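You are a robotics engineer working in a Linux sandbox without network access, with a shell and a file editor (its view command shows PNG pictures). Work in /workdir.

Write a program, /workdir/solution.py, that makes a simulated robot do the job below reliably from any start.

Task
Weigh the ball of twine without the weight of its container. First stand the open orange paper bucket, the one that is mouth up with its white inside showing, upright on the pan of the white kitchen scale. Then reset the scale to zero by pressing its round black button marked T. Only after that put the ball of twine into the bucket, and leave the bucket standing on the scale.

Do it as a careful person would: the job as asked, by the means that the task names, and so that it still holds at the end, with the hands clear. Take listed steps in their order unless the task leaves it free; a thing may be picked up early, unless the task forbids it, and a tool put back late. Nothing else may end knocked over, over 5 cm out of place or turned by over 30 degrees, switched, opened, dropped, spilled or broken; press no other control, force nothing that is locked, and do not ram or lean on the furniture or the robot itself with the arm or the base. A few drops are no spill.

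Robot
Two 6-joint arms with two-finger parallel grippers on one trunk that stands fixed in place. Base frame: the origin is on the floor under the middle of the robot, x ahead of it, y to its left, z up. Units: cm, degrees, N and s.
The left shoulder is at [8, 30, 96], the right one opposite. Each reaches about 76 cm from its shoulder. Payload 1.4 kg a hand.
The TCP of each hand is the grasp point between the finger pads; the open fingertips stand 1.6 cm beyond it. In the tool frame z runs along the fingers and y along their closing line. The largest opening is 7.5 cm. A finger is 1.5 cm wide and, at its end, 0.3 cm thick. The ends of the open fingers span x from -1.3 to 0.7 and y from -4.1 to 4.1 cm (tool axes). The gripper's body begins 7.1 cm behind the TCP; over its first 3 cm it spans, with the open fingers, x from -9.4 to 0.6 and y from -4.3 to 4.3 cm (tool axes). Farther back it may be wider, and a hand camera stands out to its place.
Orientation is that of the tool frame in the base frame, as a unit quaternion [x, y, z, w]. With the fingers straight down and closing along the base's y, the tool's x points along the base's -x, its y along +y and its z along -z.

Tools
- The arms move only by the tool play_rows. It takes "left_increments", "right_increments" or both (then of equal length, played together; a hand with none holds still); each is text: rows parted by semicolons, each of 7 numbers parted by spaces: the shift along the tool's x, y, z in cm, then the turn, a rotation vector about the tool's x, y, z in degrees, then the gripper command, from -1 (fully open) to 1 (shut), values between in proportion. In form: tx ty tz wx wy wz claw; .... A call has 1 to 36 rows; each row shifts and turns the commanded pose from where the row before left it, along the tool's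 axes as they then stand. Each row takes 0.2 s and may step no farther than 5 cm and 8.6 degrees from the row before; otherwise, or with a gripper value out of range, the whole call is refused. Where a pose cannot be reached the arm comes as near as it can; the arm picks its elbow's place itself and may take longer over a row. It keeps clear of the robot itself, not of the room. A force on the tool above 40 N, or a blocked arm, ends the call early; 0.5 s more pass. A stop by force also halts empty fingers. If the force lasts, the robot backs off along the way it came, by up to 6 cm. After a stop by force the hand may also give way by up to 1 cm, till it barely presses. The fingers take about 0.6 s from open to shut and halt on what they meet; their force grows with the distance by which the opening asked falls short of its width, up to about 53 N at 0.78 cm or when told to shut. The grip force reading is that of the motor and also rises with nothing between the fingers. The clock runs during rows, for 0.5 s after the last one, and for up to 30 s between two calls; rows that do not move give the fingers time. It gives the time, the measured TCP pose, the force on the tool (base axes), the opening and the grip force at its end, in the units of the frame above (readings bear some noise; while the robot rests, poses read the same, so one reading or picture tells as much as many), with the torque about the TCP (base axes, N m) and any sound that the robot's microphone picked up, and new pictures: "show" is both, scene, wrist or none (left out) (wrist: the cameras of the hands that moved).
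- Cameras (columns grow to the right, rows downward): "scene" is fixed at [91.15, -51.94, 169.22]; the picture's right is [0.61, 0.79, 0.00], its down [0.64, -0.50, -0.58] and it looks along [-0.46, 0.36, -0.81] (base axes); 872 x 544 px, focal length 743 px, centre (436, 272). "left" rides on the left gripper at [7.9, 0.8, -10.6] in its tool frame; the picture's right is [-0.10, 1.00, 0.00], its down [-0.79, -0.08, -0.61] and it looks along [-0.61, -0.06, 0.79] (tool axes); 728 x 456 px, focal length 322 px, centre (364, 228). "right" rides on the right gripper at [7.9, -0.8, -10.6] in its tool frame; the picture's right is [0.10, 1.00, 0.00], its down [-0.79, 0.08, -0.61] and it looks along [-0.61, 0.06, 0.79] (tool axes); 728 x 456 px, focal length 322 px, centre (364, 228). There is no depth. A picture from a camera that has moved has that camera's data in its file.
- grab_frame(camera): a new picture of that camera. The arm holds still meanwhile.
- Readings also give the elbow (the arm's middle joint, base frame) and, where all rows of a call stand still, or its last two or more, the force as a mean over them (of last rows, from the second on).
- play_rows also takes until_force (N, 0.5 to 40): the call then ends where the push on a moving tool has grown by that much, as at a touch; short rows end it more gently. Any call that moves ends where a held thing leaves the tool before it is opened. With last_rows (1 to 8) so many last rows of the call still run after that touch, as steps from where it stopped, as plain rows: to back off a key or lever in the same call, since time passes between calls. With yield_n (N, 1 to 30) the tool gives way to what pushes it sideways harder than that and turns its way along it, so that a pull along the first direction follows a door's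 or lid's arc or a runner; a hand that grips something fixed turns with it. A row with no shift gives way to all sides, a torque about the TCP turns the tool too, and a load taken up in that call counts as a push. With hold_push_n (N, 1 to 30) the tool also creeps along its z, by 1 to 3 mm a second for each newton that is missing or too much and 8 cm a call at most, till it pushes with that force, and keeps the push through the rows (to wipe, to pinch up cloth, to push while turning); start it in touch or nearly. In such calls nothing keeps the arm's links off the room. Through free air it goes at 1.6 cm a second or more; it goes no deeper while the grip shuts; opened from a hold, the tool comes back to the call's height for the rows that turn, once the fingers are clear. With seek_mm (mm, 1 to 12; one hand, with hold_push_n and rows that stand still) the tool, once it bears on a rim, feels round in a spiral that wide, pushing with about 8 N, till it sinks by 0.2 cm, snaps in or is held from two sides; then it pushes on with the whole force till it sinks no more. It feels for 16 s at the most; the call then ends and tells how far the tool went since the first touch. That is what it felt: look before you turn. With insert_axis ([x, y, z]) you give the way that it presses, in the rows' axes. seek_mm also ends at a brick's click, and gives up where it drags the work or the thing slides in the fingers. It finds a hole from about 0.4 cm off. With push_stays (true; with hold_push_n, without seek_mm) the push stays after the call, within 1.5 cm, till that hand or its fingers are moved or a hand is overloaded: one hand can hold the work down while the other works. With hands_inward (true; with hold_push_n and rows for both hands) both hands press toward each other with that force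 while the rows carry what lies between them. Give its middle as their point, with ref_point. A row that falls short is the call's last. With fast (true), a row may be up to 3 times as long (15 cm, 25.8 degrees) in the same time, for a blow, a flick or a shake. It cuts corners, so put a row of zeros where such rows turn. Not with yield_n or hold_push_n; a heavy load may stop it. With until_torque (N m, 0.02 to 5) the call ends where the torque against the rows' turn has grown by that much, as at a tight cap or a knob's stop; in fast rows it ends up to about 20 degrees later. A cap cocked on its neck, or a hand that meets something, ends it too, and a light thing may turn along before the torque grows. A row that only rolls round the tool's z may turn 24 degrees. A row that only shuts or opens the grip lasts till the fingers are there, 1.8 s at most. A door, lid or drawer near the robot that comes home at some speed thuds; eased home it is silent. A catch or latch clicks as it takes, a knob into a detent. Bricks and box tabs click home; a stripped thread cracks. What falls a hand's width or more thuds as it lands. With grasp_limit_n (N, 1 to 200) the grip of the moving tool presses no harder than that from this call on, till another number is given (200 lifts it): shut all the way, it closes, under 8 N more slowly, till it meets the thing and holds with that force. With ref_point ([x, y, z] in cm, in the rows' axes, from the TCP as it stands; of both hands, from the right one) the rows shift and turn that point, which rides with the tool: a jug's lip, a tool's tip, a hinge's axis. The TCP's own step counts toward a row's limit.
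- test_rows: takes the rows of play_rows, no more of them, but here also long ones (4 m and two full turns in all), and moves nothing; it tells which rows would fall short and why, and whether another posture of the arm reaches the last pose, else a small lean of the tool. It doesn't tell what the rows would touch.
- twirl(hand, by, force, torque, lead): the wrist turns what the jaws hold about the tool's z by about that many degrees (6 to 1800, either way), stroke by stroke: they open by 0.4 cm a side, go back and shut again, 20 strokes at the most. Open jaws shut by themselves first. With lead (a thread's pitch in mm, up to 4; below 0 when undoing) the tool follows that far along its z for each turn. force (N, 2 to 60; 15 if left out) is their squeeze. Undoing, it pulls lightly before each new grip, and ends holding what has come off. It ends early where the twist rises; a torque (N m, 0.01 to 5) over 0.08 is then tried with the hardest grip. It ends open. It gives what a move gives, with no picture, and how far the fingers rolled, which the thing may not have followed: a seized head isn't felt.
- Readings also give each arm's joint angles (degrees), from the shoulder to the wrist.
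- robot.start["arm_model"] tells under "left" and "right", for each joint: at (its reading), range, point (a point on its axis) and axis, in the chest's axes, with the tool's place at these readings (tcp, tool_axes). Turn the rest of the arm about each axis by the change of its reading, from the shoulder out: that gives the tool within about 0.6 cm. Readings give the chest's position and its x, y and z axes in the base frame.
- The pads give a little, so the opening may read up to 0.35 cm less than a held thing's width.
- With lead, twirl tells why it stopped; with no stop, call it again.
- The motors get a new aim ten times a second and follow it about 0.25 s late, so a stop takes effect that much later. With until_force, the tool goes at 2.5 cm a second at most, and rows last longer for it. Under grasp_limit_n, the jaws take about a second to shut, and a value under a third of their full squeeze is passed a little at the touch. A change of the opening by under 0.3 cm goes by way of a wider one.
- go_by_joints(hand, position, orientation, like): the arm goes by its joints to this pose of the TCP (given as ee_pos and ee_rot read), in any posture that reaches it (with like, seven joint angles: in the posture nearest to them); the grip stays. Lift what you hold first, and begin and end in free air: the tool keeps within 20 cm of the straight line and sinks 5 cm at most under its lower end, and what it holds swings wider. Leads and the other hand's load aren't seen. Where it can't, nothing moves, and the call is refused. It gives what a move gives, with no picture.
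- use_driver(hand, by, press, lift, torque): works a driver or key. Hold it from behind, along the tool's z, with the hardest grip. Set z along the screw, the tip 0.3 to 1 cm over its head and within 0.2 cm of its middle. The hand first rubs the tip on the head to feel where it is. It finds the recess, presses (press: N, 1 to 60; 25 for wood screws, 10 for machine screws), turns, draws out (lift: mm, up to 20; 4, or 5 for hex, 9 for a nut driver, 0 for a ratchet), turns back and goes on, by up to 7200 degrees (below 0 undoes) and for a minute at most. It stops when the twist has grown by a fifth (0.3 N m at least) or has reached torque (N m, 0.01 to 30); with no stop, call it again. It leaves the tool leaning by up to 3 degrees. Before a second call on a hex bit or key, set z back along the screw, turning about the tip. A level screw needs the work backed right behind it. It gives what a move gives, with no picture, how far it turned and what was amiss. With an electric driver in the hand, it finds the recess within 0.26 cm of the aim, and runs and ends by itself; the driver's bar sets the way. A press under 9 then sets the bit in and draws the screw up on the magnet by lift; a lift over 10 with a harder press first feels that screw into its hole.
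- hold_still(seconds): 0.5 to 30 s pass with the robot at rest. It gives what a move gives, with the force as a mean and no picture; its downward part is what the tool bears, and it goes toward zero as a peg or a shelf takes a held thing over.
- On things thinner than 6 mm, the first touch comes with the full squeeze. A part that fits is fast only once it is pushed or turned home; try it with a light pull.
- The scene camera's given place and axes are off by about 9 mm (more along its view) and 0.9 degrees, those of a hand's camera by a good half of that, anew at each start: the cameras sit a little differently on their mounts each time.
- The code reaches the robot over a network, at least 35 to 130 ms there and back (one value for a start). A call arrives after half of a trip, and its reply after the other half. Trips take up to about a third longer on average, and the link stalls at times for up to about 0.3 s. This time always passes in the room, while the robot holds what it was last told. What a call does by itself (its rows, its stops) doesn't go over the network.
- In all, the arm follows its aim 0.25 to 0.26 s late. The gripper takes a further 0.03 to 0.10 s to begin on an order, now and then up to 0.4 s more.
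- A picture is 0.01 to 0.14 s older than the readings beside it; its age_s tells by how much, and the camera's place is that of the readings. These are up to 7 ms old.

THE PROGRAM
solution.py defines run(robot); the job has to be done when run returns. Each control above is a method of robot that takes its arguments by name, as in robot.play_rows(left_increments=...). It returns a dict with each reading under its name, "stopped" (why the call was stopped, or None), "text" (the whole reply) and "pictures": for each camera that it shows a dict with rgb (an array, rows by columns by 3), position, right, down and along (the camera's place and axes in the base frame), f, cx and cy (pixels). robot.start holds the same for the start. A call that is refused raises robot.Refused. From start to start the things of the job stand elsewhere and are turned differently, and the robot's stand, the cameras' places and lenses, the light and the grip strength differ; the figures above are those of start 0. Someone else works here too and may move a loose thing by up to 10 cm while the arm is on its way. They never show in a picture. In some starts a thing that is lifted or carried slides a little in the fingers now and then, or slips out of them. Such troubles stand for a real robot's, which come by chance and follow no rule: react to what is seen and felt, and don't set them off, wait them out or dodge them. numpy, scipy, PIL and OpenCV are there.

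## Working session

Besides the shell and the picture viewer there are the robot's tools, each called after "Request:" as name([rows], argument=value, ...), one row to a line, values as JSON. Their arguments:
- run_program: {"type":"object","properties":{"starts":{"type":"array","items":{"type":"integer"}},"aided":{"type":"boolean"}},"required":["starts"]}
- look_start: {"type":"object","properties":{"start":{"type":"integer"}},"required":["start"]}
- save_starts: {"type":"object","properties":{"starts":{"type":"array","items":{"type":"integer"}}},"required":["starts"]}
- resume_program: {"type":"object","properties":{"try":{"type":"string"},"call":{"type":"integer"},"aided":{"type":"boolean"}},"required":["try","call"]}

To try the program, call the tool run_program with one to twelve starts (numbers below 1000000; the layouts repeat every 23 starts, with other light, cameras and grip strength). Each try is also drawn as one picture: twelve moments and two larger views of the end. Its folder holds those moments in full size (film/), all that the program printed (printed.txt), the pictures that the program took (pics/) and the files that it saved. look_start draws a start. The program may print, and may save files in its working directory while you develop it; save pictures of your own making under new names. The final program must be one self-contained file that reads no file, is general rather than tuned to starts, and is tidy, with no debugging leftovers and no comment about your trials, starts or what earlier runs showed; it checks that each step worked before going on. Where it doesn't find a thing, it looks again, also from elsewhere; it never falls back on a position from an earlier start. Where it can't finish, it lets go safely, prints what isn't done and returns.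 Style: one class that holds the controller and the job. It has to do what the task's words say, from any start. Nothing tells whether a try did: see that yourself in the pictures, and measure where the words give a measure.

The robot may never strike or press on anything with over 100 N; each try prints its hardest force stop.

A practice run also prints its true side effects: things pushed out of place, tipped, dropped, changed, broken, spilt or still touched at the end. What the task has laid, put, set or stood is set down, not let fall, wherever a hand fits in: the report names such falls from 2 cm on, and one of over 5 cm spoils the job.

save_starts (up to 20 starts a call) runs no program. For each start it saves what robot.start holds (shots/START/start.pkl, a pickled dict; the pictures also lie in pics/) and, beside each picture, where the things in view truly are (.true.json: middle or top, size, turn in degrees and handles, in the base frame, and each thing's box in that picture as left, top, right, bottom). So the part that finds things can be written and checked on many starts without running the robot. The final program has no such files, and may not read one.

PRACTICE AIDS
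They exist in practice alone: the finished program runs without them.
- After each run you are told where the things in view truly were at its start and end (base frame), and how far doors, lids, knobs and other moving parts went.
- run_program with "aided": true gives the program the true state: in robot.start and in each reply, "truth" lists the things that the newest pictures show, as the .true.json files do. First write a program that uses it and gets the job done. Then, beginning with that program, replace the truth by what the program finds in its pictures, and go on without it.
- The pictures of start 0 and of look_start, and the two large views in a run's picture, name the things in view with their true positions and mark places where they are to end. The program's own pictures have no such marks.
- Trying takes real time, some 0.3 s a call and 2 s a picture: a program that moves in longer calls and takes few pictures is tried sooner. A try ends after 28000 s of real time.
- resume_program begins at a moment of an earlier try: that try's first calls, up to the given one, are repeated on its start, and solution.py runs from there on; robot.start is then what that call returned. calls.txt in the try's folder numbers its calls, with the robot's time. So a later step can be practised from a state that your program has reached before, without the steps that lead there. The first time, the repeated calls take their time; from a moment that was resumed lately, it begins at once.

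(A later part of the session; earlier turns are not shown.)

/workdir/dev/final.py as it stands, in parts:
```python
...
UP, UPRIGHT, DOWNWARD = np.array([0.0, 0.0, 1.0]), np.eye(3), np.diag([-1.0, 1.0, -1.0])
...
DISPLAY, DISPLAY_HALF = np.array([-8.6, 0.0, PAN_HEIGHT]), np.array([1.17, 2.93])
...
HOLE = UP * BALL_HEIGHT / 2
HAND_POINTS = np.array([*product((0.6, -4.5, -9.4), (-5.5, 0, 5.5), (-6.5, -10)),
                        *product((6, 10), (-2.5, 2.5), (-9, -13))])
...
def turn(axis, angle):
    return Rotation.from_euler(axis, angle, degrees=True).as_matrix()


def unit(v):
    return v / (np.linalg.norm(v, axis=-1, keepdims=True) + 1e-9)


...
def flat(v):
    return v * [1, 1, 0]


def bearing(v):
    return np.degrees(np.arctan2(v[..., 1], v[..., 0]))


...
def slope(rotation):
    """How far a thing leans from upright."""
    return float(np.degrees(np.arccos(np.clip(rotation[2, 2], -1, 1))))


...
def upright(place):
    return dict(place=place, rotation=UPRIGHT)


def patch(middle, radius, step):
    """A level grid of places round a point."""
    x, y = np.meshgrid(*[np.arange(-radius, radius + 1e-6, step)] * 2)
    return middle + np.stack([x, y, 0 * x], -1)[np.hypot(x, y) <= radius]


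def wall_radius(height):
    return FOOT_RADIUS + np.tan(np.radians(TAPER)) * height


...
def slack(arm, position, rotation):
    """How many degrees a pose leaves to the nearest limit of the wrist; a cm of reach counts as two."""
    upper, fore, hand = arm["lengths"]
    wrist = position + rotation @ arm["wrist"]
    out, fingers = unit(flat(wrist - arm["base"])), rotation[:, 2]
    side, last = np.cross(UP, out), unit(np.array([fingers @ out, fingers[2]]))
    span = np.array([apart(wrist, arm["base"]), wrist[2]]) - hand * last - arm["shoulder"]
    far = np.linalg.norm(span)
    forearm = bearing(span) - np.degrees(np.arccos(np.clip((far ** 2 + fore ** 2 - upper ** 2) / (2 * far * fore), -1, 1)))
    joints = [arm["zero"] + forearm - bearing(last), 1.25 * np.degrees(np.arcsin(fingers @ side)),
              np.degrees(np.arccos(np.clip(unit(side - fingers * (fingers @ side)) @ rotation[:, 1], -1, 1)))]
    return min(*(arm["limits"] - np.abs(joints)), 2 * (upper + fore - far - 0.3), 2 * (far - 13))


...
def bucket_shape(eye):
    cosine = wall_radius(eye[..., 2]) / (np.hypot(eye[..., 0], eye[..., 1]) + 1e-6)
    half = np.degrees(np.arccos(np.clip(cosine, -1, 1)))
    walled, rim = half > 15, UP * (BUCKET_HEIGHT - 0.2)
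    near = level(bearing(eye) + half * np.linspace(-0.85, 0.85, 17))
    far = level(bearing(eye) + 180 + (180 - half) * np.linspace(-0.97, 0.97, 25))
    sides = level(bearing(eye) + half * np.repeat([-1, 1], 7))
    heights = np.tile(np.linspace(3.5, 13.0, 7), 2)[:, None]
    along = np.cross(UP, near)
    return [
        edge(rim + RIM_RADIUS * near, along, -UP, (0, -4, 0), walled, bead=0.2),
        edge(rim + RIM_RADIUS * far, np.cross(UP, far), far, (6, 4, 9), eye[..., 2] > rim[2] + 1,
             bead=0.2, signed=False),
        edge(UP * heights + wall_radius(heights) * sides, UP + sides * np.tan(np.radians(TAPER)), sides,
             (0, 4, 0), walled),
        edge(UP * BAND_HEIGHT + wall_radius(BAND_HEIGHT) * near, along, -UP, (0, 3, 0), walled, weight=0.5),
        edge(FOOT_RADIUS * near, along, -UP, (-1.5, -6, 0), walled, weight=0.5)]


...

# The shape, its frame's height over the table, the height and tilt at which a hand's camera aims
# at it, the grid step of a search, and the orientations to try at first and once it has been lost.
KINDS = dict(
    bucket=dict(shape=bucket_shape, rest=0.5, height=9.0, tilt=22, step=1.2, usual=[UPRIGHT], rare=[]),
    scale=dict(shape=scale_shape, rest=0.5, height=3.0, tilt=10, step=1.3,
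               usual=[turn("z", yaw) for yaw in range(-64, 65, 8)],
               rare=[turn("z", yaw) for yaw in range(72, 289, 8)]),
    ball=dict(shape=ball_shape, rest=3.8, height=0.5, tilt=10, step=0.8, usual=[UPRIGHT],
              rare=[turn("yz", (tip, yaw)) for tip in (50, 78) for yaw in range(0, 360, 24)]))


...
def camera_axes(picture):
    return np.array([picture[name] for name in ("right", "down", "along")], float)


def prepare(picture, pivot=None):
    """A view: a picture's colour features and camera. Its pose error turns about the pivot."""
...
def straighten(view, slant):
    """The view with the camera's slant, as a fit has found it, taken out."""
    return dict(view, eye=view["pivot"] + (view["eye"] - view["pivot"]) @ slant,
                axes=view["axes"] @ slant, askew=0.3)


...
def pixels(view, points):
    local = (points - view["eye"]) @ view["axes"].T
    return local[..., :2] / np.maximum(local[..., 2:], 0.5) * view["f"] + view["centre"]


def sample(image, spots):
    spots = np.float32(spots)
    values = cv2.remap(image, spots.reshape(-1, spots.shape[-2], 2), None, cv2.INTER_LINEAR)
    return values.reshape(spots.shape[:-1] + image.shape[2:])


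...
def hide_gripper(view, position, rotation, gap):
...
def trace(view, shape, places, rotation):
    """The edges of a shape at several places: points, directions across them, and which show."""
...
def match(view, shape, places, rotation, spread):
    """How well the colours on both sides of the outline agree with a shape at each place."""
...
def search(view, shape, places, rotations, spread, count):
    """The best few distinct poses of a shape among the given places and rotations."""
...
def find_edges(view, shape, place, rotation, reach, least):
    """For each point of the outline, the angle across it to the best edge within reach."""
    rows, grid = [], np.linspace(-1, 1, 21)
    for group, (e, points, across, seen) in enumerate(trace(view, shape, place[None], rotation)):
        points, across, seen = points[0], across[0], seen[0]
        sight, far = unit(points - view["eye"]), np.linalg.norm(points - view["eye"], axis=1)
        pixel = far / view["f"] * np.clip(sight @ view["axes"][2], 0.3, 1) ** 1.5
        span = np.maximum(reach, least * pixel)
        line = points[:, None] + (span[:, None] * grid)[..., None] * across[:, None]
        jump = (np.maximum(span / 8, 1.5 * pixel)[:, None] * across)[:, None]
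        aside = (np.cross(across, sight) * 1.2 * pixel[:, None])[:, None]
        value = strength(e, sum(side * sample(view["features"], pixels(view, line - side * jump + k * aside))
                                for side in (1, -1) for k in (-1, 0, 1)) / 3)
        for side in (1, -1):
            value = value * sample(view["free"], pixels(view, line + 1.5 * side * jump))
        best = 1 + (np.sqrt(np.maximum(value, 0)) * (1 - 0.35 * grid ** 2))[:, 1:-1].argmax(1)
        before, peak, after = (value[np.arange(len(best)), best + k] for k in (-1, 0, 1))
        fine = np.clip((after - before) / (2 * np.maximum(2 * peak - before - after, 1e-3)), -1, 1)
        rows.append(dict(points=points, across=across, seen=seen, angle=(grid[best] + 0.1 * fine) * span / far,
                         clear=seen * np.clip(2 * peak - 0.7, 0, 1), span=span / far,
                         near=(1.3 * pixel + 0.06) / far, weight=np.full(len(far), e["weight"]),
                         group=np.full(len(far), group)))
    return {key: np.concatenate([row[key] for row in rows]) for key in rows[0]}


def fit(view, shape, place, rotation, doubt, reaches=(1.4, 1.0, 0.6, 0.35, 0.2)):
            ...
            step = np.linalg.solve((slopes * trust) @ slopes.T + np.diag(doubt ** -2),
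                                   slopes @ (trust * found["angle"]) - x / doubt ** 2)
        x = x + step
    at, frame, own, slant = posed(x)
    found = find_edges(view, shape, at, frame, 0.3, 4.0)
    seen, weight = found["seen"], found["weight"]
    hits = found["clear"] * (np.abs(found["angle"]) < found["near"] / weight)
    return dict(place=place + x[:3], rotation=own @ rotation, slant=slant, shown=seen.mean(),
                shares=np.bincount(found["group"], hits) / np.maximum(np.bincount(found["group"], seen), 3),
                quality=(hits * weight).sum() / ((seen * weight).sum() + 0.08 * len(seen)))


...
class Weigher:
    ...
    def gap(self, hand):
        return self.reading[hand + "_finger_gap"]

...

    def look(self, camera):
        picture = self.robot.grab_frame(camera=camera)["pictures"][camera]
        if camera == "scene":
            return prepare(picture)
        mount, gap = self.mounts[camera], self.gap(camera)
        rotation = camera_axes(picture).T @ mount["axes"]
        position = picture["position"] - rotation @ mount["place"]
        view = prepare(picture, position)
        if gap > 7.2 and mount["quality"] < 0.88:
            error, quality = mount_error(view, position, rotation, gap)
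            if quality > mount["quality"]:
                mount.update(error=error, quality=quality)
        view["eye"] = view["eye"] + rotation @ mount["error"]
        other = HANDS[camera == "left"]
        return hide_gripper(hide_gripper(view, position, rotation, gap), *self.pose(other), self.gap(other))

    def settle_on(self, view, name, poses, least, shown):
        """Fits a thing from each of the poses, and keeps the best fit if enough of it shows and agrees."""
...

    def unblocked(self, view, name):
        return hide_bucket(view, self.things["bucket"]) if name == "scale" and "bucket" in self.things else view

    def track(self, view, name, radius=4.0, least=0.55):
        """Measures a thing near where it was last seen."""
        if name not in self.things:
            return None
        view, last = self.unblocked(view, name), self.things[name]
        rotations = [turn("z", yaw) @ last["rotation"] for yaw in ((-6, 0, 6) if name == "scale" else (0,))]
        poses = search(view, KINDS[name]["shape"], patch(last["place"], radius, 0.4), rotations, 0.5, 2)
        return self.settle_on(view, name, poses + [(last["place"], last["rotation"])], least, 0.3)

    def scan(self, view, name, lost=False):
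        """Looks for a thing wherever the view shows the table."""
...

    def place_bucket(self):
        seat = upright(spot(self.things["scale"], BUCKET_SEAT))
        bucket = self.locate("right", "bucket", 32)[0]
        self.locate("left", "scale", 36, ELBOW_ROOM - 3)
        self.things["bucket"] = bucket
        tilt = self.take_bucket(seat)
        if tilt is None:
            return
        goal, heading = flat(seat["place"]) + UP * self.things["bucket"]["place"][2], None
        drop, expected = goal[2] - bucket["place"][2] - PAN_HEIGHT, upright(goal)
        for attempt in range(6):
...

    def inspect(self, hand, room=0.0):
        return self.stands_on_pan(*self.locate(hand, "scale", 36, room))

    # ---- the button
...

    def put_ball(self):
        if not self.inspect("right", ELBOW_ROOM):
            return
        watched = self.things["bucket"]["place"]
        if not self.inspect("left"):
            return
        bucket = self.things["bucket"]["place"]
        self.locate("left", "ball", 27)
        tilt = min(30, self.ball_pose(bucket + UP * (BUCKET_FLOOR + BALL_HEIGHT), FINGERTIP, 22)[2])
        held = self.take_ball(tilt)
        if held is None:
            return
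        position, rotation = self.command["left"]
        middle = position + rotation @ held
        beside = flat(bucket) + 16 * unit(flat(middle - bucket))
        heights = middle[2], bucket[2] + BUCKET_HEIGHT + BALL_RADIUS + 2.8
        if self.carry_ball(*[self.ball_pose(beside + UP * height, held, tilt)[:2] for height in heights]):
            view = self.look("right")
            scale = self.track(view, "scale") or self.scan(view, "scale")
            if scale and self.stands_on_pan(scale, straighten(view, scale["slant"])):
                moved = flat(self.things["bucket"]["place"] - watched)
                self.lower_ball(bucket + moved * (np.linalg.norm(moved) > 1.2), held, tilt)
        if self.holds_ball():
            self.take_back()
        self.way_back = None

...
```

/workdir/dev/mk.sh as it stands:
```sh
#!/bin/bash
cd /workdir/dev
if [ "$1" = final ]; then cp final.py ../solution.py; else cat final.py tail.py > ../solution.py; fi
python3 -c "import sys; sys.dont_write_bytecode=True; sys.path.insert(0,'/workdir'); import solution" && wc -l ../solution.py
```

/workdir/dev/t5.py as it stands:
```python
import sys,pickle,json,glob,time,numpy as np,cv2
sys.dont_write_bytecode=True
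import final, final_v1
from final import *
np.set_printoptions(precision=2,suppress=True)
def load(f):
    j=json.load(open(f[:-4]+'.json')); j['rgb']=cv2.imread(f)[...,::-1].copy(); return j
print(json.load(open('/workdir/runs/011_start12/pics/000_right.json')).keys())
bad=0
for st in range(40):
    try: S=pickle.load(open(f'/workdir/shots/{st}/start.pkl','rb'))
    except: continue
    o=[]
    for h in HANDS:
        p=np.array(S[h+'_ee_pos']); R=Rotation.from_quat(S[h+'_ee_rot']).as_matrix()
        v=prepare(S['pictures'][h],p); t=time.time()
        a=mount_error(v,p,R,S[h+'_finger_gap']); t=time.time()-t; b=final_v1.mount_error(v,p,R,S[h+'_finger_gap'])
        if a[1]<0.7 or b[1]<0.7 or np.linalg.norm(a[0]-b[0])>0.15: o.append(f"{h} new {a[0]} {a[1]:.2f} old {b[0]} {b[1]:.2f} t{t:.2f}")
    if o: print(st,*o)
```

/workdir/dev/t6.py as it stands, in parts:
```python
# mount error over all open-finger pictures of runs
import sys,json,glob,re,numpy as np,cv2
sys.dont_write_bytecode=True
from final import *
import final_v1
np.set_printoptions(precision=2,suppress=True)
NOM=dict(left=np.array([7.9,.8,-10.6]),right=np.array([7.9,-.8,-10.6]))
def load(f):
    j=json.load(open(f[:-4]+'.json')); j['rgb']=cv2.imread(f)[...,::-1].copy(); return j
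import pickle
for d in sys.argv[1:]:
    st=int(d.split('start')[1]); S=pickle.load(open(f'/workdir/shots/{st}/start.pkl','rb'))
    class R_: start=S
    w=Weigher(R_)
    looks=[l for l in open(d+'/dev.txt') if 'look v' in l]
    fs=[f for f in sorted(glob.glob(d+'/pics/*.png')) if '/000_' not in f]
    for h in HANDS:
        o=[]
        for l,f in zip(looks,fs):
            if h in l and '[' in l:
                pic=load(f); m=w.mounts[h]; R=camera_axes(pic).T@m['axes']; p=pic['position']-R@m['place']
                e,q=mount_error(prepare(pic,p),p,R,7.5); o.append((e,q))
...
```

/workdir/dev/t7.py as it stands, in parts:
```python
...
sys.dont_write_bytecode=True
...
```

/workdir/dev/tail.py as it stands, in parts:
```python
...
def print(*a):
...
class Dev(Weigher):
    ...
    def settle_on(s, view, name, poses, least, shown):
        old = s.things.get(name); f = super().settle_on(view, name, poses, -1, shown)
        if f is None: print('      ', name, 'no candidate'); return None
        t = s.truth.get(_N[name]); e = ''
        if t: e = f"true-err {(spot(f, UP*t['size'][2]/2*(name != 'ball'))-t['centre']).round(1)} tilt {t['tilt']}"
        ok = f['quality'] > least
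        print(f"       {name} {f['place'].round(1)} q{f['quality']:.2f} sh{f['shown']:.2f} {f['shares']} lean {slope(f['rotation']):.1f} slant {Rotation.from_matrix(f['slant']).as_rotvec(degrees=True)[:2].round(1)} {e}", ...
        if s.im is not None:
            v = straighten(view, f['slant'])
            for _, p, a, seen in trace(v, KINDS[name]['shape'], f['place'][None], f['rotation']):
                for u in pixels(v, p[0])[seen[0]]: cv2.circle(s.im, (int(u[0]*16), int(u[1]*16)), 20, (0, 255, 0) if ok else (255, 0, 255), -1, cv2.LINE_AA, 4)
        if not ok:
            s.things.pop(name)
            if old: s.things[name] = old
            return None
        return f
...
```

```bash
cd /workdir/dev; wc -l t5.py t6.py t7.py t8.py; cat t8.py | head -50; ls ../runs/015_start40/pics | head -8; cat ../runs/015_start40/pics/*007*.json | head -c 900; grep -h "bucket \[" ../runs/01[1256]_*/dev.txt | awk '{for(i=1;i<=NF;i++) if($i ~ /^q[0-9]/) print substr($i,2,3)}' | sort | uniq -c
```

```text
  19 t5.py
  23 t6.py
  15 t7.py
  30 t8.py
  87 total
import sys,json,glob,re,pickle,numpy as np,cv2
sys.dont_write_bytecode=True
from final import *
np.set_printoptions(precision=2,suppress=True,linewidth=200)
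def load(f):
    j=json.load(open(f[:-4]+'.json')); j['rgb']=cv2.imread(f)[...,::-1].copy(); return j
res=[]
for d in sys.argv[1:]:
    st=int(d.split('start')[1]); S=pickle.load(open(f'/workdir/shots/{st}/start.pkl','rb'))
    T={t['name']:t for t in json.load(open(glob.glob(f'/workdir/shots/{st}/pics/*scene*.true.json')[0]))['things']}
    if 'ball of twine' not in T: continue
    true=np.array(T['ball of twine']['centre'])
    class R_: start=S
    w=Weigher(R_)
    looks=[l for l in open(d+'/dev.txt') if 'look v' in l]
    fs=[f for f in sorted(glob.glob(d+'/pics/*.png')) if '/000_' not in f]
    for l,f in zip(looks,fs):
        if '[' not in l: continue
        h=l.split()[2]; pic=load(f); m=w.mounts[h]; R=camera_axes(pic).T@m['axes']; p=pic['position']-R@m['place']
        v=prepare(pic,p); v['eye']=v['eye']+R@np.array(re.search(r'\[(.*)\]',l)[1].split(),float); v=hide_gripper(v,p,R,7.5)
        kind=KINDS['ball']; places = patch(np.array([55.0, 0.0, TABLE + 0.5]), 62, kind["step"])
        places = places[np.abs(places[:, 0] - 55) < 33]
        places = places[np.abs(pixels(v, places + UP * kind["height"]) / v["centre"] - 1).max(1) < 1.05]
        for pose in search(v,ball_shape,places,[UPRIGHT],0.6,5):
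            g=fit(v,ball_shape,*pose,[3,3,1.2,.5,.5,0,3,3,0])
            res.append((apart(g['place'],true)<5,g['quality'],*g['shares'],st,l.split()[1],g['place'].round()))
F=sorted([r for r in res if not r[0]],key=lambda r:-r[1])[:10]
for r in F: print(np.array(r[1:4]),*r[4:])
print('by outline'); 
for r in sorted([r for r in res if not r[0]],key=lambda r:-r[2])[:8]: print(np.array(r[1:4]),*r[4:])
000_left.json
000_left.png
000_right.json
000_right.png
000_scene.json
000_scene.png
006_right.json
006_right.png
      1 0.0
     35 0.1
      2 0.2
      1 0.3
      5 0.4
      5 0.5
     28 0.6
    133 0.7
    153 0.8cat: '../runs/015_start40/pics/*007*.json': No such file or directory
```

```bash
cd /workdir/dev; cat > t9.py <<'E'
"""how often does track() of the bucket end in a wrong optimum, from perturbed guesses?"""
import sys,json,glob,re,pickle,numpy as np,cv2,time,importlib
sys.dont_write_bytecode=True
cv2.setNumThreads(1)
M=importlib.import_module(sys.argv[1]); NAME=sys.argv[2]
from multiprocessing import Pool
np.set_printoptions(precision=2,suppress=True,linewidth=200)
def load(f):
    j=json.load(open(f[:-4]+'.json')); j['rgb']=cv2.imread(f)[...,::-1].copy(); return j
def job(d):
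    st=int(d.split('start')[1]); S=pickle.load(open(f'/workdir/shots/{st%23}/start.pkl','rb'))
    class R_: start=S
    w=M.Weigher(R_); L=open(d+'/dev.txt').read().splitlines()
    fs=[f for f in sorted(glob.glob(d+'/pics/*.png')) if '/000_' not in f]
    idx=[i for i,l in enumerate(L) if 'look v' in l]; err={}; gap={}; out=[]; rng=np.random.default_rng(st); n=0
    for i,l in enumerate(L):
        m=re.match(r' *[\d.]+ ([lr]) .* gap ([\d.]+)',l)
        if m: gap[m[1]]=float(m[2])
        if 'look v' not in l: continue
        f=fs[n]; n+=1; h=l.split()[2]
        if h=='scene': continue
        if '[' in l: err[h]=np.array(re.search(r'\[(.*)\]',l)[1].split(),float)
        nxt=[x for x in L[i+1:i+3] if x.startswith('       '+NAME)]
        if not L[i+1].startswith('       '+NAME): continue
        nxt=[x for x in nxt if 'REJ' not in x]
        if not nxt: continue
        ref=np.array(re.search(r'\[(.*?)\]',nxt[0])[1].split(),float)
        pic=load(f); mo=w.mounts[h]; R=M.camera_axes(pic).T@mo['axes']; p=pic['position']-R@mo['place']
        v=M.prepare(pic,p); v['eye']=v['eye']+R@err.get(h,np.zeros(3)); v=M.hide_gripper(v,p,R,gap[h[0]])
        for k in range(6):
            w.bucket_handled=k%2==1
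            w.things={NAME:M.upright(ref+rng.uniform(-1,1,3)*[2,2,2])}; t=time.process_time()
            g=w.track(v,NAME,least=0.0); t=time.process_time()-t
            out.append((d.split('/')[-1],l.split()[1],g['quality'] if g else 0,np.linalg.norm(g['place']-ref) if g else 9,t))
    return out
with Pool(6) as P: res=sum(P.map(job,sorted(glob.glob('/workdir/runs/01[256]_*'))),[])
q=np.array([r[2:] for r in res]); print(len(q),'cpu',q[:,2].mean(),'q<.5',(q[:,0]<.5).sum(),'q<.62',(q[:,0]<.62).sum(),'accepted off>0.8',((q[:,0]>.5)&(q[:,1]>.8)).sum(),'>1.3',((q[:,0]>.5)&(q[:,1]>1.3)).sum(),'meanq',q[:,0].mean())
for r in sorted([r for r in res if r[2]>.5],key=lambda r:-r[3])[:8]: print(r[:2],np.array(r[2:4]))
E
nproc; time OMP_NUM_THREADS=1 python3 t9.py final bucket
```

```text
2
366 cpu 0.23792239448087432 q<.5 21 q<.62 29 accepted off>0.8 46 >1.3 15 meanq 0.7239670060788984
('012_start13', 'v17') [0.85 3.46]
('012_start13', 'v17') [0.85 3.43]
('015_start40', 'v02') [0.51 3.1 ]
('012_start13', 'v17') [0.85 2.82]
('012_start13', 'v17') [0.85 2.59]
('012_start13', 'v17') [0.85 2.44]
('016_start13', 'v02') [0.72 2.18]
('012_start13', 'v02') [0.73 2.04]
real	0m48.492s
user	1m30.927s
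sys	0m0.685s
```

```bash
cd /workdir/dev; python3 - <<'E'
s=open('final.py').read()
old='''        poses = search(view, KINDS[name]["shape"], patch(last["place"], radius, 0.4), rotations, 0.5, 2)
        return self.settle_on(view, name, poses + [(last["place"], last["rotation"])], least, 0.3)
'''
new='''        poses = [(last["place"], last["rotation"])]
        for rise in (0, -1.3, 1.3):
            places = patch(last["place"] + UP * rise, radius, 0.4)
            poses += search(view, KINDS[name]["shape"], places, rotations, 0.5, 1 if rise else 2)
        return self.settle_on(view, name, poses, least, 0.3)
'''
assert old in s
open('fa.py','w').write(s.replace(old,new))
E
time OMP_NUM_THREADS=1 python3 t9.py fa bucket; grep -A3 "look v17" ../runs/012_start13/dev.txt | cut -c1-170;  grep -A3 "look v02" ../runs/016_start13/dev.txt | cut -c1-170
```

```text
366 cpu 0.44891508065300545 q<.5 1 q<.62 1 accepted off>0.8 57 >1.3 19 meanq 0.7429028128085232
('012_start13', 'v17') [0.85 3.48]
('012_start13', 'v17') [0.85 3.46]
('012_start13', 'v17') [0.85 3.43]
('012_start13', 'v17') [0.85 2.82]
('012_start13', 'v17') [0.85 2.59]
('012_start13', 'v17') [0.85 2.44]
('012_start13', 'v02') [0.73 2.04]
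('012_start20', 'v22') [0.88 1.93]
   look v17 right [ 0.12  0.33 -0.95] 0.9
       bucket [46.9 -5.3 75.3] q0.55 sh0.93 [0.88 0.25 0.38 1.   0.99] lean 0.3 slant [-0.3 -1.6] true-err [-3.2 -2.1 -1.5] tilt 0 
  93.0 l carry_ball<lower_ball<put_ball [ 46.3  -4.9 101.8] tilt 38 err [-0.3  0.4 -0.2] r1.1 F[ 1. -0.  1.] gap 0.25 
  95.6 l lower_ball<put_ball [46.9 -5.4 87.6] tilt 26 err [-0.1  0.1  0.3] r0.2 F[ 1. -2.  1.] gap 0.3 
   look v02 right [ 0.12  0.33 -0.93] 0.85
       bucket [ 55.3 -31.2  74.6] q0.72 sh0.77 [0.76 1.   0.62 1.   0.01] lean 0.3 slant [-1.4  4.8] true-err [ 0.1  0.5 -0.4] tilt 0 
  19.9 l reach<watch<locate [29.7 12.5 97.6] tilt 35 err [-0.1  0.1  0.2] r0.6 F[ 3. -1.  3.] gap 7.52 
   look v03 left [ 0.54 -0.01 -0.44] 0.88
real	1m29.955s
user	2m48.292s
sys	0m0.585s
```

```bash
cd /workdir/dev; cp final.py final_v3.py; python3 - <<'E'
s=open('final.py').read()
def sub(old,new):
    global s
    assert s.count(old)==1,old
    s=s.replace(old,new)
sub('''        view, last = self.unblocked(view, name), self.things[name]
        rotations = [turn("z", yaw) @ last["rotation"] for yaw in ((-6, 0, 6) if name == "scale" else (0,))]
        poses = search(view, KINDS[name]["shape"], patch(last["place"], radius, 0.4), rotations, 0.5, 2)
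        return self.settle_on(view, name, poses + [(last["place"], last["rotation"])], least, 0.3)
''','''        view, kind, last = self.unblocked(view, name), KINDS[name], self.things[name]
        poses = [(last["place"], last["rotation"])]
        rotations = [turn("z", yaw) @ last["rotation"] for yaw in kind["yaws"]]
        for rise in kind["rises"]:
            places = patch(last["place"] + UP * rise, radius, 0.4)
            poses += search(view, kind["shape"], places, rotations, 0.5, 1 if rise else 2)
        return self.settle_on(view, name, poses, least, 0.3)
''')
sub('''# The shape, its frame's height over the table, the height and tilt at which a hand's camera aims
# at it, the grid step of a search, and the orientations to try at first and once it has been lost.
KINDS = dict(
    bucket=dict(shape=bucket_shape, rest=0.5, height=9.0, tilt=22, step=1.2, usual=[UPRIGHT], rare=[]),
    scale=dict(shape=scale_shape, rest=0.5, height=3.0, tilt=10, step=1.3,
               usual=[turn("z", yaw) for yaw in range(-64, 65, 8)],
               rare=[turn("z", yaw) for yaw in range(72, 289, 8)]),
    ball=dict(shape=ball_shape, rest=3.8, height=0.5, tilt=10, step=0.8, usual=[UPRIGHT],
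              rare=[turn("yz", (tip, yaw)) for tip in (50, 78) for yaw in range(0, 360, 24)]))
''','''# rest: the height of the thing's frame over the table; height, tilt: how a hand's camera aims at it;
# step, usual, rare: the grid and orientations of a search; rises, yaws: the changes tried in tracking.
KINDS = dict(
    bucket=dict(shape=bucket_shape, rest=0.5, height=9.0, tilt=22, step=1.2, rises=(0, -1.3, 1.3), yaws=(0,),
                usual=[UPRIGHT], rare=[]),
    scale=dict(shape=scale_shape, rest=0.5, height=3.0, tilt=10, step=1.3, rises=(0,), yaws=(-6, 0, 6),
               usual=[turn("z", yaw) for yaw in range(-64, 65, 8)],
               rare=[turn("z", yaw) for yaw in range(72, 289, 8)]),
    ball=dict(shape=ball_shape, rest=3.8, height=0.5, tilt=10, step=0.8, rises=(0,), yaws=(0,),
              usual=[UPRIGHT], rare=[turn("yz", (tip, yaw)) for tip in (50, 78) for yaw in range(0, 360, 24)]))
''')
sub('''    forearm = bearing(span) - np.degrees(np.arccos(np.clip((far ** 2 + fore ** 2 - upper ** 2) / (2 * far * fore), -1, 1)))
    joints = [arm["zero"] + forearm - bearing(last), 1.25 * np.degrees(np.arcsin(fingers @ side)),
              np.degrees(np.arccos(np.clip(unit(side - fingers * (fingers @ side)) @ rotation[:, 1], -1, 1)))]
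''','''    forearm = bearing(span) - arccos((far ** 2 + fore ** 2 - upper ** 2) / (2 * far * fore))
    joints = [arm["zero"] + forearm - bearing(last), 1.25 * (90 - arccos(fingers @ side)),
              arccos(unit(side - fingers * (fingers @ side)) @ rotation[:, 1])]
''')
sub('''    return float(np.degrees(np.arccos(np.clip(rotation[2, 2], -1, 1))))
''','''    return float(arccos(rotation[2, 2]))
''')
sub('''    cosine = wall_radius(eye[..., 2]) / (np.hypot(eye[..., 0], eye[..., 1]) + 1e-6)
    half = np.degrees(np.arccos(np.clip(cosine, -1, 1)))
''','''    half = arccos(wall_radius(eye[..., 2]) / (np.hypot(eye[..., 0], eye[..., 1]) + 1e-6))
''')
sub('''def unit(v):''','''def arccos(cosine):
    return np.degrees(np.arccos(np.clip(cosine, -1, 1)))


def unit(v):''')
sub('''HAND_POINTS = np.array(''','''
# Points on the gripper's body and its camera, in the tool frame.
HAND_POINTS = np.array(''')
sub('''    def place_bucket(self):
''','''    def place_bucket(self):
        """Carries the bucket over the pan, lines it up under the left hand's camera and sets it down."""
''')
sub('''    def put_ball(self):
''','''    def put_ball(self):
        """Brings the ball into the bucket, while the right hand's camera checks that the bucket stays put."""
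''')
sub('''    def inspect(self, hand, room=0.0):
''','''    def inspect(self, hand, room=0.0):
        """Looks at the scale with a hand's camera. Tells whether the bucket stands on it."""
''')
sub('''    def look(self, camera):
''','''    def look(self, camera):
        """A new view. That of a hand's camera is set right by its own fingers and leaves out both grippers."""
''')
sub('''    def unblocked(self, view, name):
''','''    def unblocked(self, view, name):
        """The view without the part of the scale that the bucket hides."""
''')
open('final.py','w').write(s)
E
awk 'length>118{print FILENAME": "FNR": "length}' final.py; python3 -m pyflakes final.py 2>&1 | head; python3 - <<'E'
import re,ast
s=open('/workdir/dev/final.py').read()
t=ast.parse(s)
names=[n.name for n in ast.walk(t) if isinstance(n,ast.FunctionDef)]+[x.id for n in t.body if isinstance(n,ast.Assign) for x in ast.walk(n.targets[0]) if isinstance(x,ast.Name)]
print([n for n in names if len(re.findall(r'\b'+n+r'\b',s))<2])
print('shares' in s, s.count('shares'), s.count('group'))
E
```

```text
final.py: 782: 119
python3.13: No module named pyflakes
['__init__']
True 1 5
```

```bash
cd /workdir/dev; python3 - <<'E'
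s=open('final.py').read()
def sub(old,new):
    global s
    assert s.count(old)==1,old
    s=s.replace(old,new)
sub('''    for group, (e, points, across, seen) in enumerate(trace(view, shape, place[None], rotation)):
''','''    for e, points, across, seen in trace(view, shape, place[None], rotation):
''')
sub('''weight=np.full(len(far), e["weight"]),
                         group=np.full(len(far), group)))''','''weight=np.full(len(far), e["weight"])))''')
sub('''                shares=np.bincount(found["group"], hits) / np.maximum(np.bincount(found["group"], seen), 3),
''','')
open('final.py','w').write(s)
t=open('tail.py').read().replace(" {f['shares']}","")
open('tail.py','w').write(t)
E
sed -n 778,784p final.py; ./mk.sh final; grep -n "print\|open(\|imwrite\|truth" ../solution.py
```

```text
            if self.ball_lies:
                rolls = [bearing(axis @ rotation) + half for half in (-180, 0, 180)]
                choices = [(rotation @ turn("z", roll), ball["place"], abs(roll)) for roll in rolls if abs(roll) < 115]
            else:
                choices = [(rotation, ball["place"] + HOLE - rotation @ FINGERTIP, 0)]
            for rotation, position, roll in choices:
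                points = position + HAND_POINTS @ rotation.T - bucket
962 ../solution.py
951:            print("Stopped:", trouble)
957:        print("The ball is in the bucket on the zeroed scale." if done else
```

Request:
run_program(starts=[2,3], aided=false)

```text
start 2: the simulator could not run this start; take another

start 3: the simulator could not run this start; take another
```

Request:
run_program(starts=[100,101,102,103,104,105,106,107,108,109,110,111], aided=false)

```text
start 100: the program ran to its end; ended at 142 s after 80 calls; force stops 0; side effects: none; picture: runs/018_start100/film.png
truly, at the start (base frame, cm): blank bucket middle [56.0, -15.9, 82.2], turned 97.0 degrees; kitchen scale middle [40.2, 8.6, 75.9], turned -96.0 degrees; kitchen scale tare button middle [31.1, 4.0, 76.9], slid to -0.0 (shut 0.0, open 0.2); ball of twine middle [42.7, 38.7, 78.6], turned 44.0 degrees; masking tape middle [59.2, 22.0, 76.2], turned -90.0 degrees; twine length middle [67.9, -36.8, 75.1]; twine length middle [68.0, -38.6, 75.4]; twine length middle [66.5, -44.3, 75.3]; twine length middle [67.1, -44.4, 75.6]; twine length middle [67.2, -43.8, 75.1]; twine length middle [69.7, -40.5, 75.4]; twine length middle [70.4, -38.5, 75.2]; twine length middle [71.7, -39.0, 75.2]; twine length middle [71.5, -41.9, 75.6]; twine length middle [68.9, -47.1, 75.2]; twine length middle [73.8, -39.8, 75.3]
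truly, at the end (base frame, cm): blank bucket middle [42.4, 8.7, 84.0], turned 105.0 degrees; kitchen scale middle [40.2, 8.6, 75.9], turned -96.0 degrees; ball of twine middle [42.0, 8.9, 81.3], turned 2.0 degrees; masking tape middle [59.2, 22.0, 76.2], turned -90.0 degrees; twine length middle [66.5, -44.3, 75.3]; twine length middle [67.9, -36.8, 75.1]; twine length middle [67.1, -44.4, 75.6]; twine length middle [68.0, -38.6, 75.4]; twine length middle [67.2, -43.8, 75.1]; twine length middle [69.7, -40.5, 75.4]; twine length middle [70.4, -38.5, 75.2]; twine length middle [68.9, -47.1, 75.2]
truly, parts that move: kitchen scale tare button slides from 0 (shut) to 2 (open) mm: -0 at the start, -0 to 2 on the way, -0 at the end
The ball is in the bucket on the zeroed scale.

start 101: the program ran to its end; ended at 138 s after 81 calls; force stops 0; side effects: none; picture: runs/018_start101/film.png
truly, at the start (base frame, cm): blank bucket middle [56.3, -32.4, 82.2], turned -42.0 degrees; kitchen scale middle [50.7, -5.0, 75.9], turned -90.0 degrees; kitchen scale tare button middle [42.1, -10.5, 76.9], slid to -0.0 (shut 0.0, open 0.2); ball of twine middle [48.9, 19.6, 78.6], turned 69.0 degrees; masking tape middle [66.2, 12.0, 76.2], turned -90.0 degrees; twine handle middle [54.7, -92.2, 83.9]; twine handle middle [53.9, -92.9, 82.4]; twine handle middle [55.8, -91.9, 85.5]; twine handle middle [55.5, -92.1, 81.4]
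truly, at the end (base frame, cm): blank bucket middle [52.5, -4.8, 84.0], turned -18.0 degrees; kitchen scale middle [50.7, -5.0, 75.9], turned -90.0 degrees; kitchen scale tare button middle [42.1, -10.5, 76.9], slid to -0.0 (shut 0.0, open 0.2); ball of twine middle [52.7, -5.8, 81.3], turned 43.0 degrees
truly, parts that move: kitchen scale tare button slides from 0 (shut) to 2 (open) mm: -0 at the start, -0 to 2 on the way, -0 at the end
The ball is in the bucket on the zeroed scale.

start 102: the program ran to its end; ended at 142 s after 84 calls; force stops 0; side effects: none; picture: runs/018_start102/film.png
truly, at the start (base frame, cm): blank bucket middle [65.4, -17.4, 82.2], turned 118.0 degrees; kitchen scale middle [50.0, 17.4, 75.9], turned -73.0 degrees; kitchen scale tare button middle [43.4, 9.6, 76.9], slid to -0.0 (shut 0.0, open 0.2); ball of twine middle [39.5, 36.6, 78.6], turned -180.0 degrees; masking tape middle [70.5, 26.8, 76.2], turned -90.0 degrees; twine length middle [72.9, -36.8, 75.1]; twine length middle [73.0, -38.6, 75.4]; twine length middle [71.5, -44.3, 75.3]; twine length middle [72.1, -44.4, 75.6]; twine length middle [72.2, -43.8, 75.1]; twine length middle [74.7, -40.5, 75.4]; twine length middle [75.4, -38.5, 75.2]; twine length middle [73.9, -47.1, 75.2]; twine length middle [76.7, -39.0, 75.2]; twine length middle [76.5, -41.9, 75.6]; twine length middle [78.8, -39.8, 75.3]
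truly, at the end (base frame, cm): blank bucket middle [51.4, 17.8, 84.0], turned 158.0 degrees; kitchen scale middle [50.0, 17.4, 75.9], turned -73.0 degrees; ball of twine middle [50.9, 17.9, 81.3], turned 157.0 degrees; masking tape middle [70.5, 26.8, 76.2], turned -90.0 degrees
truly, parts that move: kitchen scale tare button slides from 0 (shut) to 2 (open) mm: -0 at the start, -0 to 2 on the way, -0 at the end
The ball is in the bucket on the zeroed scale.

start 103: the program ran to its end; ended at 125 s after 70 calls; force stops 0; side effects: none; picture: runs/018_start103/film.png
truly, at the start (base frame, cm): blank bucket middle [50.3, -33.7, 82.2], turned -22.0 degrees; kitchen scale middle [51.9, -2.9, 75.9], turned -69.0 degrees; kitchen scale tare button middle [45.8, -11.1, 76.9], slid to -0.0 (shut 0.0, open 0.2); ball of twine middle [49.5, 26.8, 78.6], turned -99.0 degrees; masking tape middle [63.3, 17.0, 76.2], turned -90.0 degrees; twine handle middle [49.7, -87.2, 83.9]; twine handle middle [48.9, -87.9, 82.4]; twine handle middle [50.8, -86.9, 85.5]; twine handle middle [50.5, -87.1, 81.4]; twine handle middle [51.8, -86.9, 84.6]; twine handle middle [49.8, -87.5, 77.5]; twine handle middle [52.6, -86.8, 83.1]; twine handle middle [51.6, -86.8, 79.3]; twine handle middle [50.6, -87.0, 76.2]; twine handle middle [53.4, -87.0, 80.8]; finished bucket middle [52.0, -92.1, 88.2], turned 90.0 degrees
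truly, at the end (base frame, cm): blank bucket middle [53.9, -2.9, 84.0], turned -22.0 degrees; kitchen scale middle [51.9, -2.9, 75.9], turned -69.0 degrees; kitchen scale tare button middle [45.8, -11.1, 76.9], slid to -0.0 (shut 0.0, open 0.2); ball of twine middle [54.6, -3.8, 81.3], turned -126.0 degrees; masking tape middle [63.3, 17.0, 76.2], turned -90.0 degrees
truly, parts that move: kitchen scale tare button slides from 0 (shut) to 2 (open) mm: -0 at the start, -0 to 2 on the way, -0 at the end
The ball is in the bucket on the zeroed scale.

start 104: the program ran to its end; ended at 115 s after 67 calls; force stops 0; side effects: none; picture: runs/018_start104/film.png
truly, at the start (base frame, cm): blank bucket middle [51.7, -29.5, 82.2], turned -102.0 degrees; kitchen scale middle [53.1, -7.9, 75.9], turned -94.0 degrees; kitchen scale tare button middle [44.2, -12.9, 76.9], slid to -0.0 (shut 0.0, open 0.2); ball of twine middle [44.6, 12.4, 78.6], turned 2.0 degrees; masking tape middle [66.1, 12.0, 76.2], turned -90.0 degrees; twine handle middle [49.7, -92.2, 83.9]; twine handle middle [50.8, -91.9, 85.5]; twine handle middle [48.9, -92.9, 82.4]; twine handle middle [50.5, -92.1, 81.4]; twine handle middle [51.8, -91.9, 84.6]; twine handle middle [49.8, -92.5, 77.5]; twine handle middle [52.6, -91.8, 83.1]; twine handle middle [51.6, -91.8, 79.3]; twine handle middle [50.6, -92.0, 76.2]; twine handle middle [53.4, -92.0, 80.8]
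truly, at the end (base frame, cm): blank bucket middle [56.1, -8.0, 84.0], turned -105.0 degrees; kitchen scale middle [53.1, -7.9, 75.9], turned -94.0 degrees; kitchen scale tare button middle [44.2, -12.9, 76.9], slid to -0.0 (shut 0.0, open 0.2); ball of twine middle [59.7, -7.5, 81.3], turned 53.0 degrees
truly, parts that move: kitchen scale tare button slides from 0 (shut) to 2 (open) mm: -0 at the start, -0 to 2 on the way, -0 at the end
The ball is in the bucket on the zeroed scale.

start 105: the program ran to its end; ended at 120 s after 67 calls; force stops 0; side effects: none; picture: runs/018_start105/film.png
truly, at the start (base frame, cm): blank bucket middle [55.2, -31.8, 82.2], turned -4.0 degrees; kitchen scale middle [48.2, -2.4, 75.9], turned -105.0 degrees; kitchen scale tare button middle [38.4, -5.4, 76.9], slid to -0.0 (shut 0.0, open 0.2); ball of twine middle [48.7, 16.5, 78.6], turned 99.0 degrees; masking tape middle [65.5, 18.0, 76.2], turned -90.0 degrees; twine handle middle [44.7, -92.2, 83.9]; twine handle middle [45.8, -91.9, 85.5]; twine handle middle [43.9, -92.9, 82.4]; twine handle middle [45.5, -92.1, 81.4]; twine handle middle [46.8, -91.9, 84.6]; twine handle middle [47.6, -91.8, 83.1]; twine handle middle [46.6, -91.8, 79.3]; twine handle middle [44.8, -92.5, 77.5]; twine handle middle [45.6, -92.0, 76.2]; twine handle middle [48.4, -92.0, 80.8]; twine length middle [66.5, -54.3, 75.3]
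truly, at the end (base frame, cm): blank bucket middle [49.8, -2.6, 84.0], turned 16.0 degrees; kitchen scale middle [48.2, -2.4, 75.9], turned -105.0 degrees; kitchen scale tare button middle [38.4, -5.4, 76.9], slid to -0.0 (shut 0.0, open 0.2); ball of twine middle [49.9, -2.8, 81.3], turned 77.0 degrees; masking tape middle [65.5, 18.0, 76.2], turned -90.0 degrees; twine length middle [67.9, -46.8, 75.1]; twine length middle [68.0, -48.6, 75.4]; twine length middle [66.5, -54.3, 75.3]
truly, parts that move: kitchen scale tare button slides from 0 (shut) to 2 (open) mm: -0 at the start, -0 to 2 on the way, -0 at the end
The ball is in the bucket on the zeroed scale.

start 106: the program ran to its end; ended at 131 s after 75 calls; force stops 0; side effects: none; picture: runs/018_start106/film.png
truly, at the start (base frame, cm): blank bucket middle [44.8, -28.7, 82.2], turned -84.0 degrees; kitchen scale middle [43.1, 1.8, 75.9], turned -86.0 degrees; kitchen scale tare button middle [34.9, -4.3, 76.9], slid to -0.0 (shut 0.0, open 0.2); ball of twine middle [42.2, 30.0, 78.6], turned -52.0 degrees; masking tape middle [58.8, 22.0, 76.2], turned -90.0 degrees; twine length middle [67.9, -36.8, 75.1]; twine length middle [68.0, -38.6, 75.4]; twine length middle [66.5, -44.3, 75.3]; twine length middle [67.1, -44.4, 75.6]; twine length middle [67.2, -43.8, 75.1]; twine length middle [69.7, -40.5, 75.4]; twine length middle [70.4, -38.5, 75.2]; twine length middle [71.7, -39.0, 75.2]; twine length middle [71.5, -41.9, 75.6]; twine length middle [68.9, -47.1, 75.2]; twine length middle [73.8, -39.8, 75.3]
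truly, at the end (base frame, cm): blank bucket middle [45.0, 2.2, 84.0], turned -58.0 degrees; kitchen scale middle [43.1, 1.8, 75.9], turned -86.0 degrees; ball of twine middle [44.7, 2.9, 81.3], turned -80.0 degrees; masking tape middle [58.8, 22.0, 76.2], turned -90.0 degrees; twine length middle [66.5, -44.3, 75.3]; twine length middle [67.9, -36.8, 75.1]; twine length middle [67.1, -44.4, 75.6]; twine length middle [68.0, -38.6, 75.4]; twine length middle [67.2, -43.8, 75.1]; twine length middle [69.7, -40.5, 75.4]; twine length middle [70.4, -38.5, 75.2]; twine length middle [68.9, -47.1, 75.2]
truly, parts that move: kitchen scale tare button slides from 0 (shut) to 2 (open) mm: -0 at the start, -0 to 2 on the way, -0 at the end
The ball is in the bucket on the zeroed scale.

start 107: the program ran to its end; ended at 123 s after 72 calls; force stops 0; side effects: none; picture: runs/018_start107/film.png
truly, at the start (base frame, cm): blank bucket middle [51.4, -24.3, 82.2], turned 177.0 degrees; kitchen scale middle [46.3, 0.0, 75.9], turned -90.0 degrees; kitchen scale tare button middle [37.7, -5.5, 76.9], slid to -0.0 (shut 0.0, open 0.2); ball of twine middle [37.9, 21.7, 78.6], turned 154.0 degrees; masking tape middle [61.8, 17.0, 76.2], turned -90.0 degrees
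truly, at the end (base frame, cm): blank bucket middle [48.0, 0.0, 84.0], turned -158.0 degrees; kitchen scale middle [46.3, 0.0, 75.9], turned -90.0 degrees; kitchen scale tare button middle [37.7, -5.5, 76.9], slid to -0.0 (shut 0.0, open 0.2); ball of twine middle [47.5, 0.8, 81.3], turned 161.0 degrees; masking tape middle [61.8, 17.0, 76.2], turned -90.0 degrees; twine length middle [67.9, -41.8, 75.1]; twine length middle [68.0, -43.6, 75.4]; twine length middle [66.5, -49.3, 75.3]; twine length middle [67.1, -49.4, 75.6]; twine length middle [67.2, -48.8, 75.1]; twine length middle [69.7, -45.5, 75.4]
truly, parts that move: kitchen scale tare button slides from 0 (shut) to 2 (open) mm: -0 at the start, -0 to 2 on the way, -0 at the end
The ball is in the bucket on the zeroed scale.

start 108: the program ran to its end; ended at 116 s after 70 calls; force stops 0; side effects: none; picture: runs/018_start108/film.png
truly, at the start (base frame, cm): blank bucket middle [55.7, -23.9, 82.2], turned -157.0 degrees; kitchen scale middle [50.7, 0.0, 75.9], turned -90.0 degrees; kitchen scale tare button middle [42.1, -5.5, 76.9], slid to -0.0 (shut 0.0, open 0.2); ball of twine middle [48.9, 27.5, 78.6], turned -22.0 degrees; masking tape middle [66.2, 17.0, 76.2], turned -90.0 degrees; twine length middle [77.9, -41.8, 75.1]; twine length middle [78.0, -43.6, 75.4]; twine length middle [76.5, -49.3, 75.3]; twine length middle [77.2, -48.8, 75.1]; twine length middle [77.1, -49.4, 75.6]; twine length middle [79.7, -45.5, 75.4]; twine length middle [80.4, -43.5, 75.2]
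truly, at the end (base frame, cm): blank bucket middle [52.8, -0.1, 84.0], turned -159.0 degrees; kitchen scale middle [50.7, 0.0, 75.9], turned -90.0 degrees; kitchen scale tare button middle [42.1, -5.5, 76.9], slid to -0.0 (shut 0.0, open 0.2); ball of twine middle [52.8, 0.0, 81.3], turned -52.0 degrees; masking tape middle [66.2, 17.0, 76.2], turned -90.0 degrees
truly, parts that move: kitchen scale tare button slides from 0 (shut) to 2 (open) mm: -0 at the start, -0 to 1.3 on the way, -0 at the end
The ball is in the bucket on the zeroed scale.

start 109: the program ran to its end; ended at 153 s after 90 calls; force stops 0; side effects: none; picture: runs/018_start109/film.png
truly, at the start (base frame, cm): blank bucket middle [58.5, -33.2, 82.2], turned 155.0 degrees; kitchen scale middle [55.1, -7.7, 75.9], turned -114.0 degrees; kitchen scale tare button middle [45.0, -9.3, 76.9], slid to -0.0 (shut 0.0, open 0.2); ball of twine middle [50.3, 17.8, 78.6], turned -154.0 degrees; masking tape middle [71.6, 12.0, 76.2], turned -90.0 degrees; twine handle middle [54.7, -92.2, 83.9]; twine handle middle [53.9, -92.9, 82.4]; twine handle middle [55.8, -91.9, 85.5]; twine handle middle [55.5, -92.1, 81.4]; twine handle middle [56.8, -91.9, 84.6]; twine handle middle [54.8, -92.5, 77.5]
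truly, at the end (base frame, cm): blank bucket middle [56.9, -8.7, 84.0], turned 170.0 degrees; kitchen scale middle [55.1, -7.7, 75.9], turned -114.0 degrees; kitchen scale tare button middle [45.0, -9.3, 76.9], slid to -0.0 (shut 0.0, open 0.2); ball of twine middle [59.2, -11.5, 81.3], turned -178.0 degrees
truly, parts that move: kitchen scale tare button slides from 0 (shut) to 2 (open) mm: -0 at the start, -0 to 2 on the way, -0 at the end
The ball is in the bucket on the zeroed scale.

start 110: the program ran to its end; ended at 116 s after 69 calls; force stops 0; side effects: none; picture: runs/018_start110/film.png
truly, at the start (base frame, cm): blank bucket middle [61.1, -19.9, 82.2], turned 95.0 degrees; kitchen scale middle [55.0, 3.9, 75.9], turned -90.0 degrees; kitchen scale tare button middle [46.4, -1.6, 76.9], slid to -0.0 (shut 0.0, open 0.2); ball of twine middle [42.0, 23.6, 78.6], turned 75.0 degrees; masking tape middle [70.5, 20.9, 76.2], turned -90.0 degrees; twine length middle [71.5, -49.3, 75.3]
truly, at the end (base frame, cm): blank bucket middle [56.4, 3.2, 84.0], turned 100.0 degrees; kitchen scale middle [55.0, 3.9, 75.9], turned -90.0 degrees; kitchen scale tare button middle [46.4, -1.6, 76.9], slid to -0.0 (shut 0.0, open 0.2); ball of twine middle [56.8, 2.2, 81.3], turned 57.0 degrees
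truly, parts that move: kitchen scale tare button slides from 0 (shut) to 2 (open) mm: -0 at the start, -0 to 2 on the way, -0 at the end
The ball is in the bucket on the zeroed scale.

start 111: the program ran to its end; ended at 114 s after 66 calls; force stops 0; side effects: none; picture: runs/018_start111/film.png
truly, at the start (base frame, cm): blank bucket middle [54.7, -22.0, 82.2], turned -175.0 degrees; kitchen scale middle [44.1, 5.0, 75.9], turned -90.0 degrees; kitchen scale tare button middle [35.5, -0.5, 76.9], slid to -0.0 (shut 0.0, open 0.2); ball of twine middle [42.3, 37.8, 78.6], turned 133.0 degrees; masking tape middle [59.6, 22.0, 76.2], turned -90.0 degrees; twine length middle [72.9, -36.8, 75.1]; twine length middle [73.0, -38.6, 75.4]; twine length middle [71.5, -44.3, 75.3]; twine length middle [72.1, -44.4, 75.6]; twine length middle [72.2, -43.8, 75.1]; twine length middle [74.7, -40.5, 75.4]; twine length middle [75.4, -38.5, 75.2]; twine length middle [73.9, -47.1, 75.2]; twine length middle [76.7, -39.0, 75.2]; twine length middle [76.5, -41.9, 75.6]; twine length middle [78.8, -39.8, 75.3]
truly, at the end (base frame, cm): blank bucket middle [45.9, 5.4, 84.0], turned -161.0 degrees; kitchen scale middle [44.1, 5.0, 75.9], turned -90.0 degrees; ball of twine middle [45.4, 5.2, 81.3], turned 91.0 degrees; masking tape middle [59.6, 22.0, 76.2], turned -90.0 degrees
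truly, parts that move: kitchen scale tare button slides from 0 (shut) to 2 (open) mm: -0 at the start, -0 to 2 on the way, -0 at the end
The ball is in the bucket on the zeroed scale.
```

```bash
cd /workdir/dev; cp final.py final_v4.py; cat > disp.py <<'E'
"""display crops of all hand pictures of a run, in order"""
import sys,json,glob,pickle,numpy as np,cv2
sys.dont_write_bytecode=True
cv2.setNumThreads(1)
from final import *
from multiprocessing import Pool
def load(f):
    j=json.load(open(f[:-4]+'.json')); j['rgb']=cv2.imread(f)[...,::-1].copy(); return j
def job(d):
    st=int(d.split('start')[1]); S=pickle.load(open(f'/workdir/shots/{st%23}/start.pkl','rb'))
    class R_: start=S
    w=Weigher(R_); w.scan(prepare(load(d+'/pics/000_scene.png')),'scale'); first=dict(w.things['scale']); tiles=[]
    for f in sorted(glob.glob(d+'/pics/*_right.png'))[1:]:
        pic=load(f); m=w.mounts['right']; R=camera_axes(pic).T@m['axes']; p=pic['position']-R@m['place']
        if p[2]<96 or abs(R[1,1])<.6: continue
        v=prepare(pic,p); w.things={'scale':dict(first,place=flat(first['place'])+UP*75)}
        g=w.track(v,'scale',least=.55)
        if not g: continue
        v=straighten(v,g['slant']); a,b=np.meshgrid(np.linspace(1.5,-1.5,50),np.linspace(3.4,-3.4,112),indexing='ij')
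        px=pixels(v,g['place']+(DISPLAY+np.dstack([a,b,0*a]))@g['rotation'].T)
        tiles.append(cv2.copyMakeBorder(sample(pic['rgb'],px)[...,::-1],2,2,2,2,cv2.BORDER_CONSTANT))
    tiles=tiles[:2]+tiles[2:][-7:]
    lab=np.zeros((54,60,3),np.uint8); cv2.putText(lab,str(st),(3,33),0,.7,(255,255,255),2)
    return np.hstack([lab]+tiles+[np.zeros((54,116,3),np.uint8)]*(9-len(tiles)))
ds=sum([sorted(glob.glob(f'/workdir/runs/{int(r):03d}_*'),key=lambda d:int(d.split('start')[1])) for r in sys.argv[1:]],[])
with Pool(2) as P: cv2.imwrite('c.jpg',np.vstack(P.map(job,ds)))
E
time OMP_NUM_THREADS=1 python3 disp.py 18
```

```text
real	0m46.413s
user	1m7.492s
sys	0m6.623s
```

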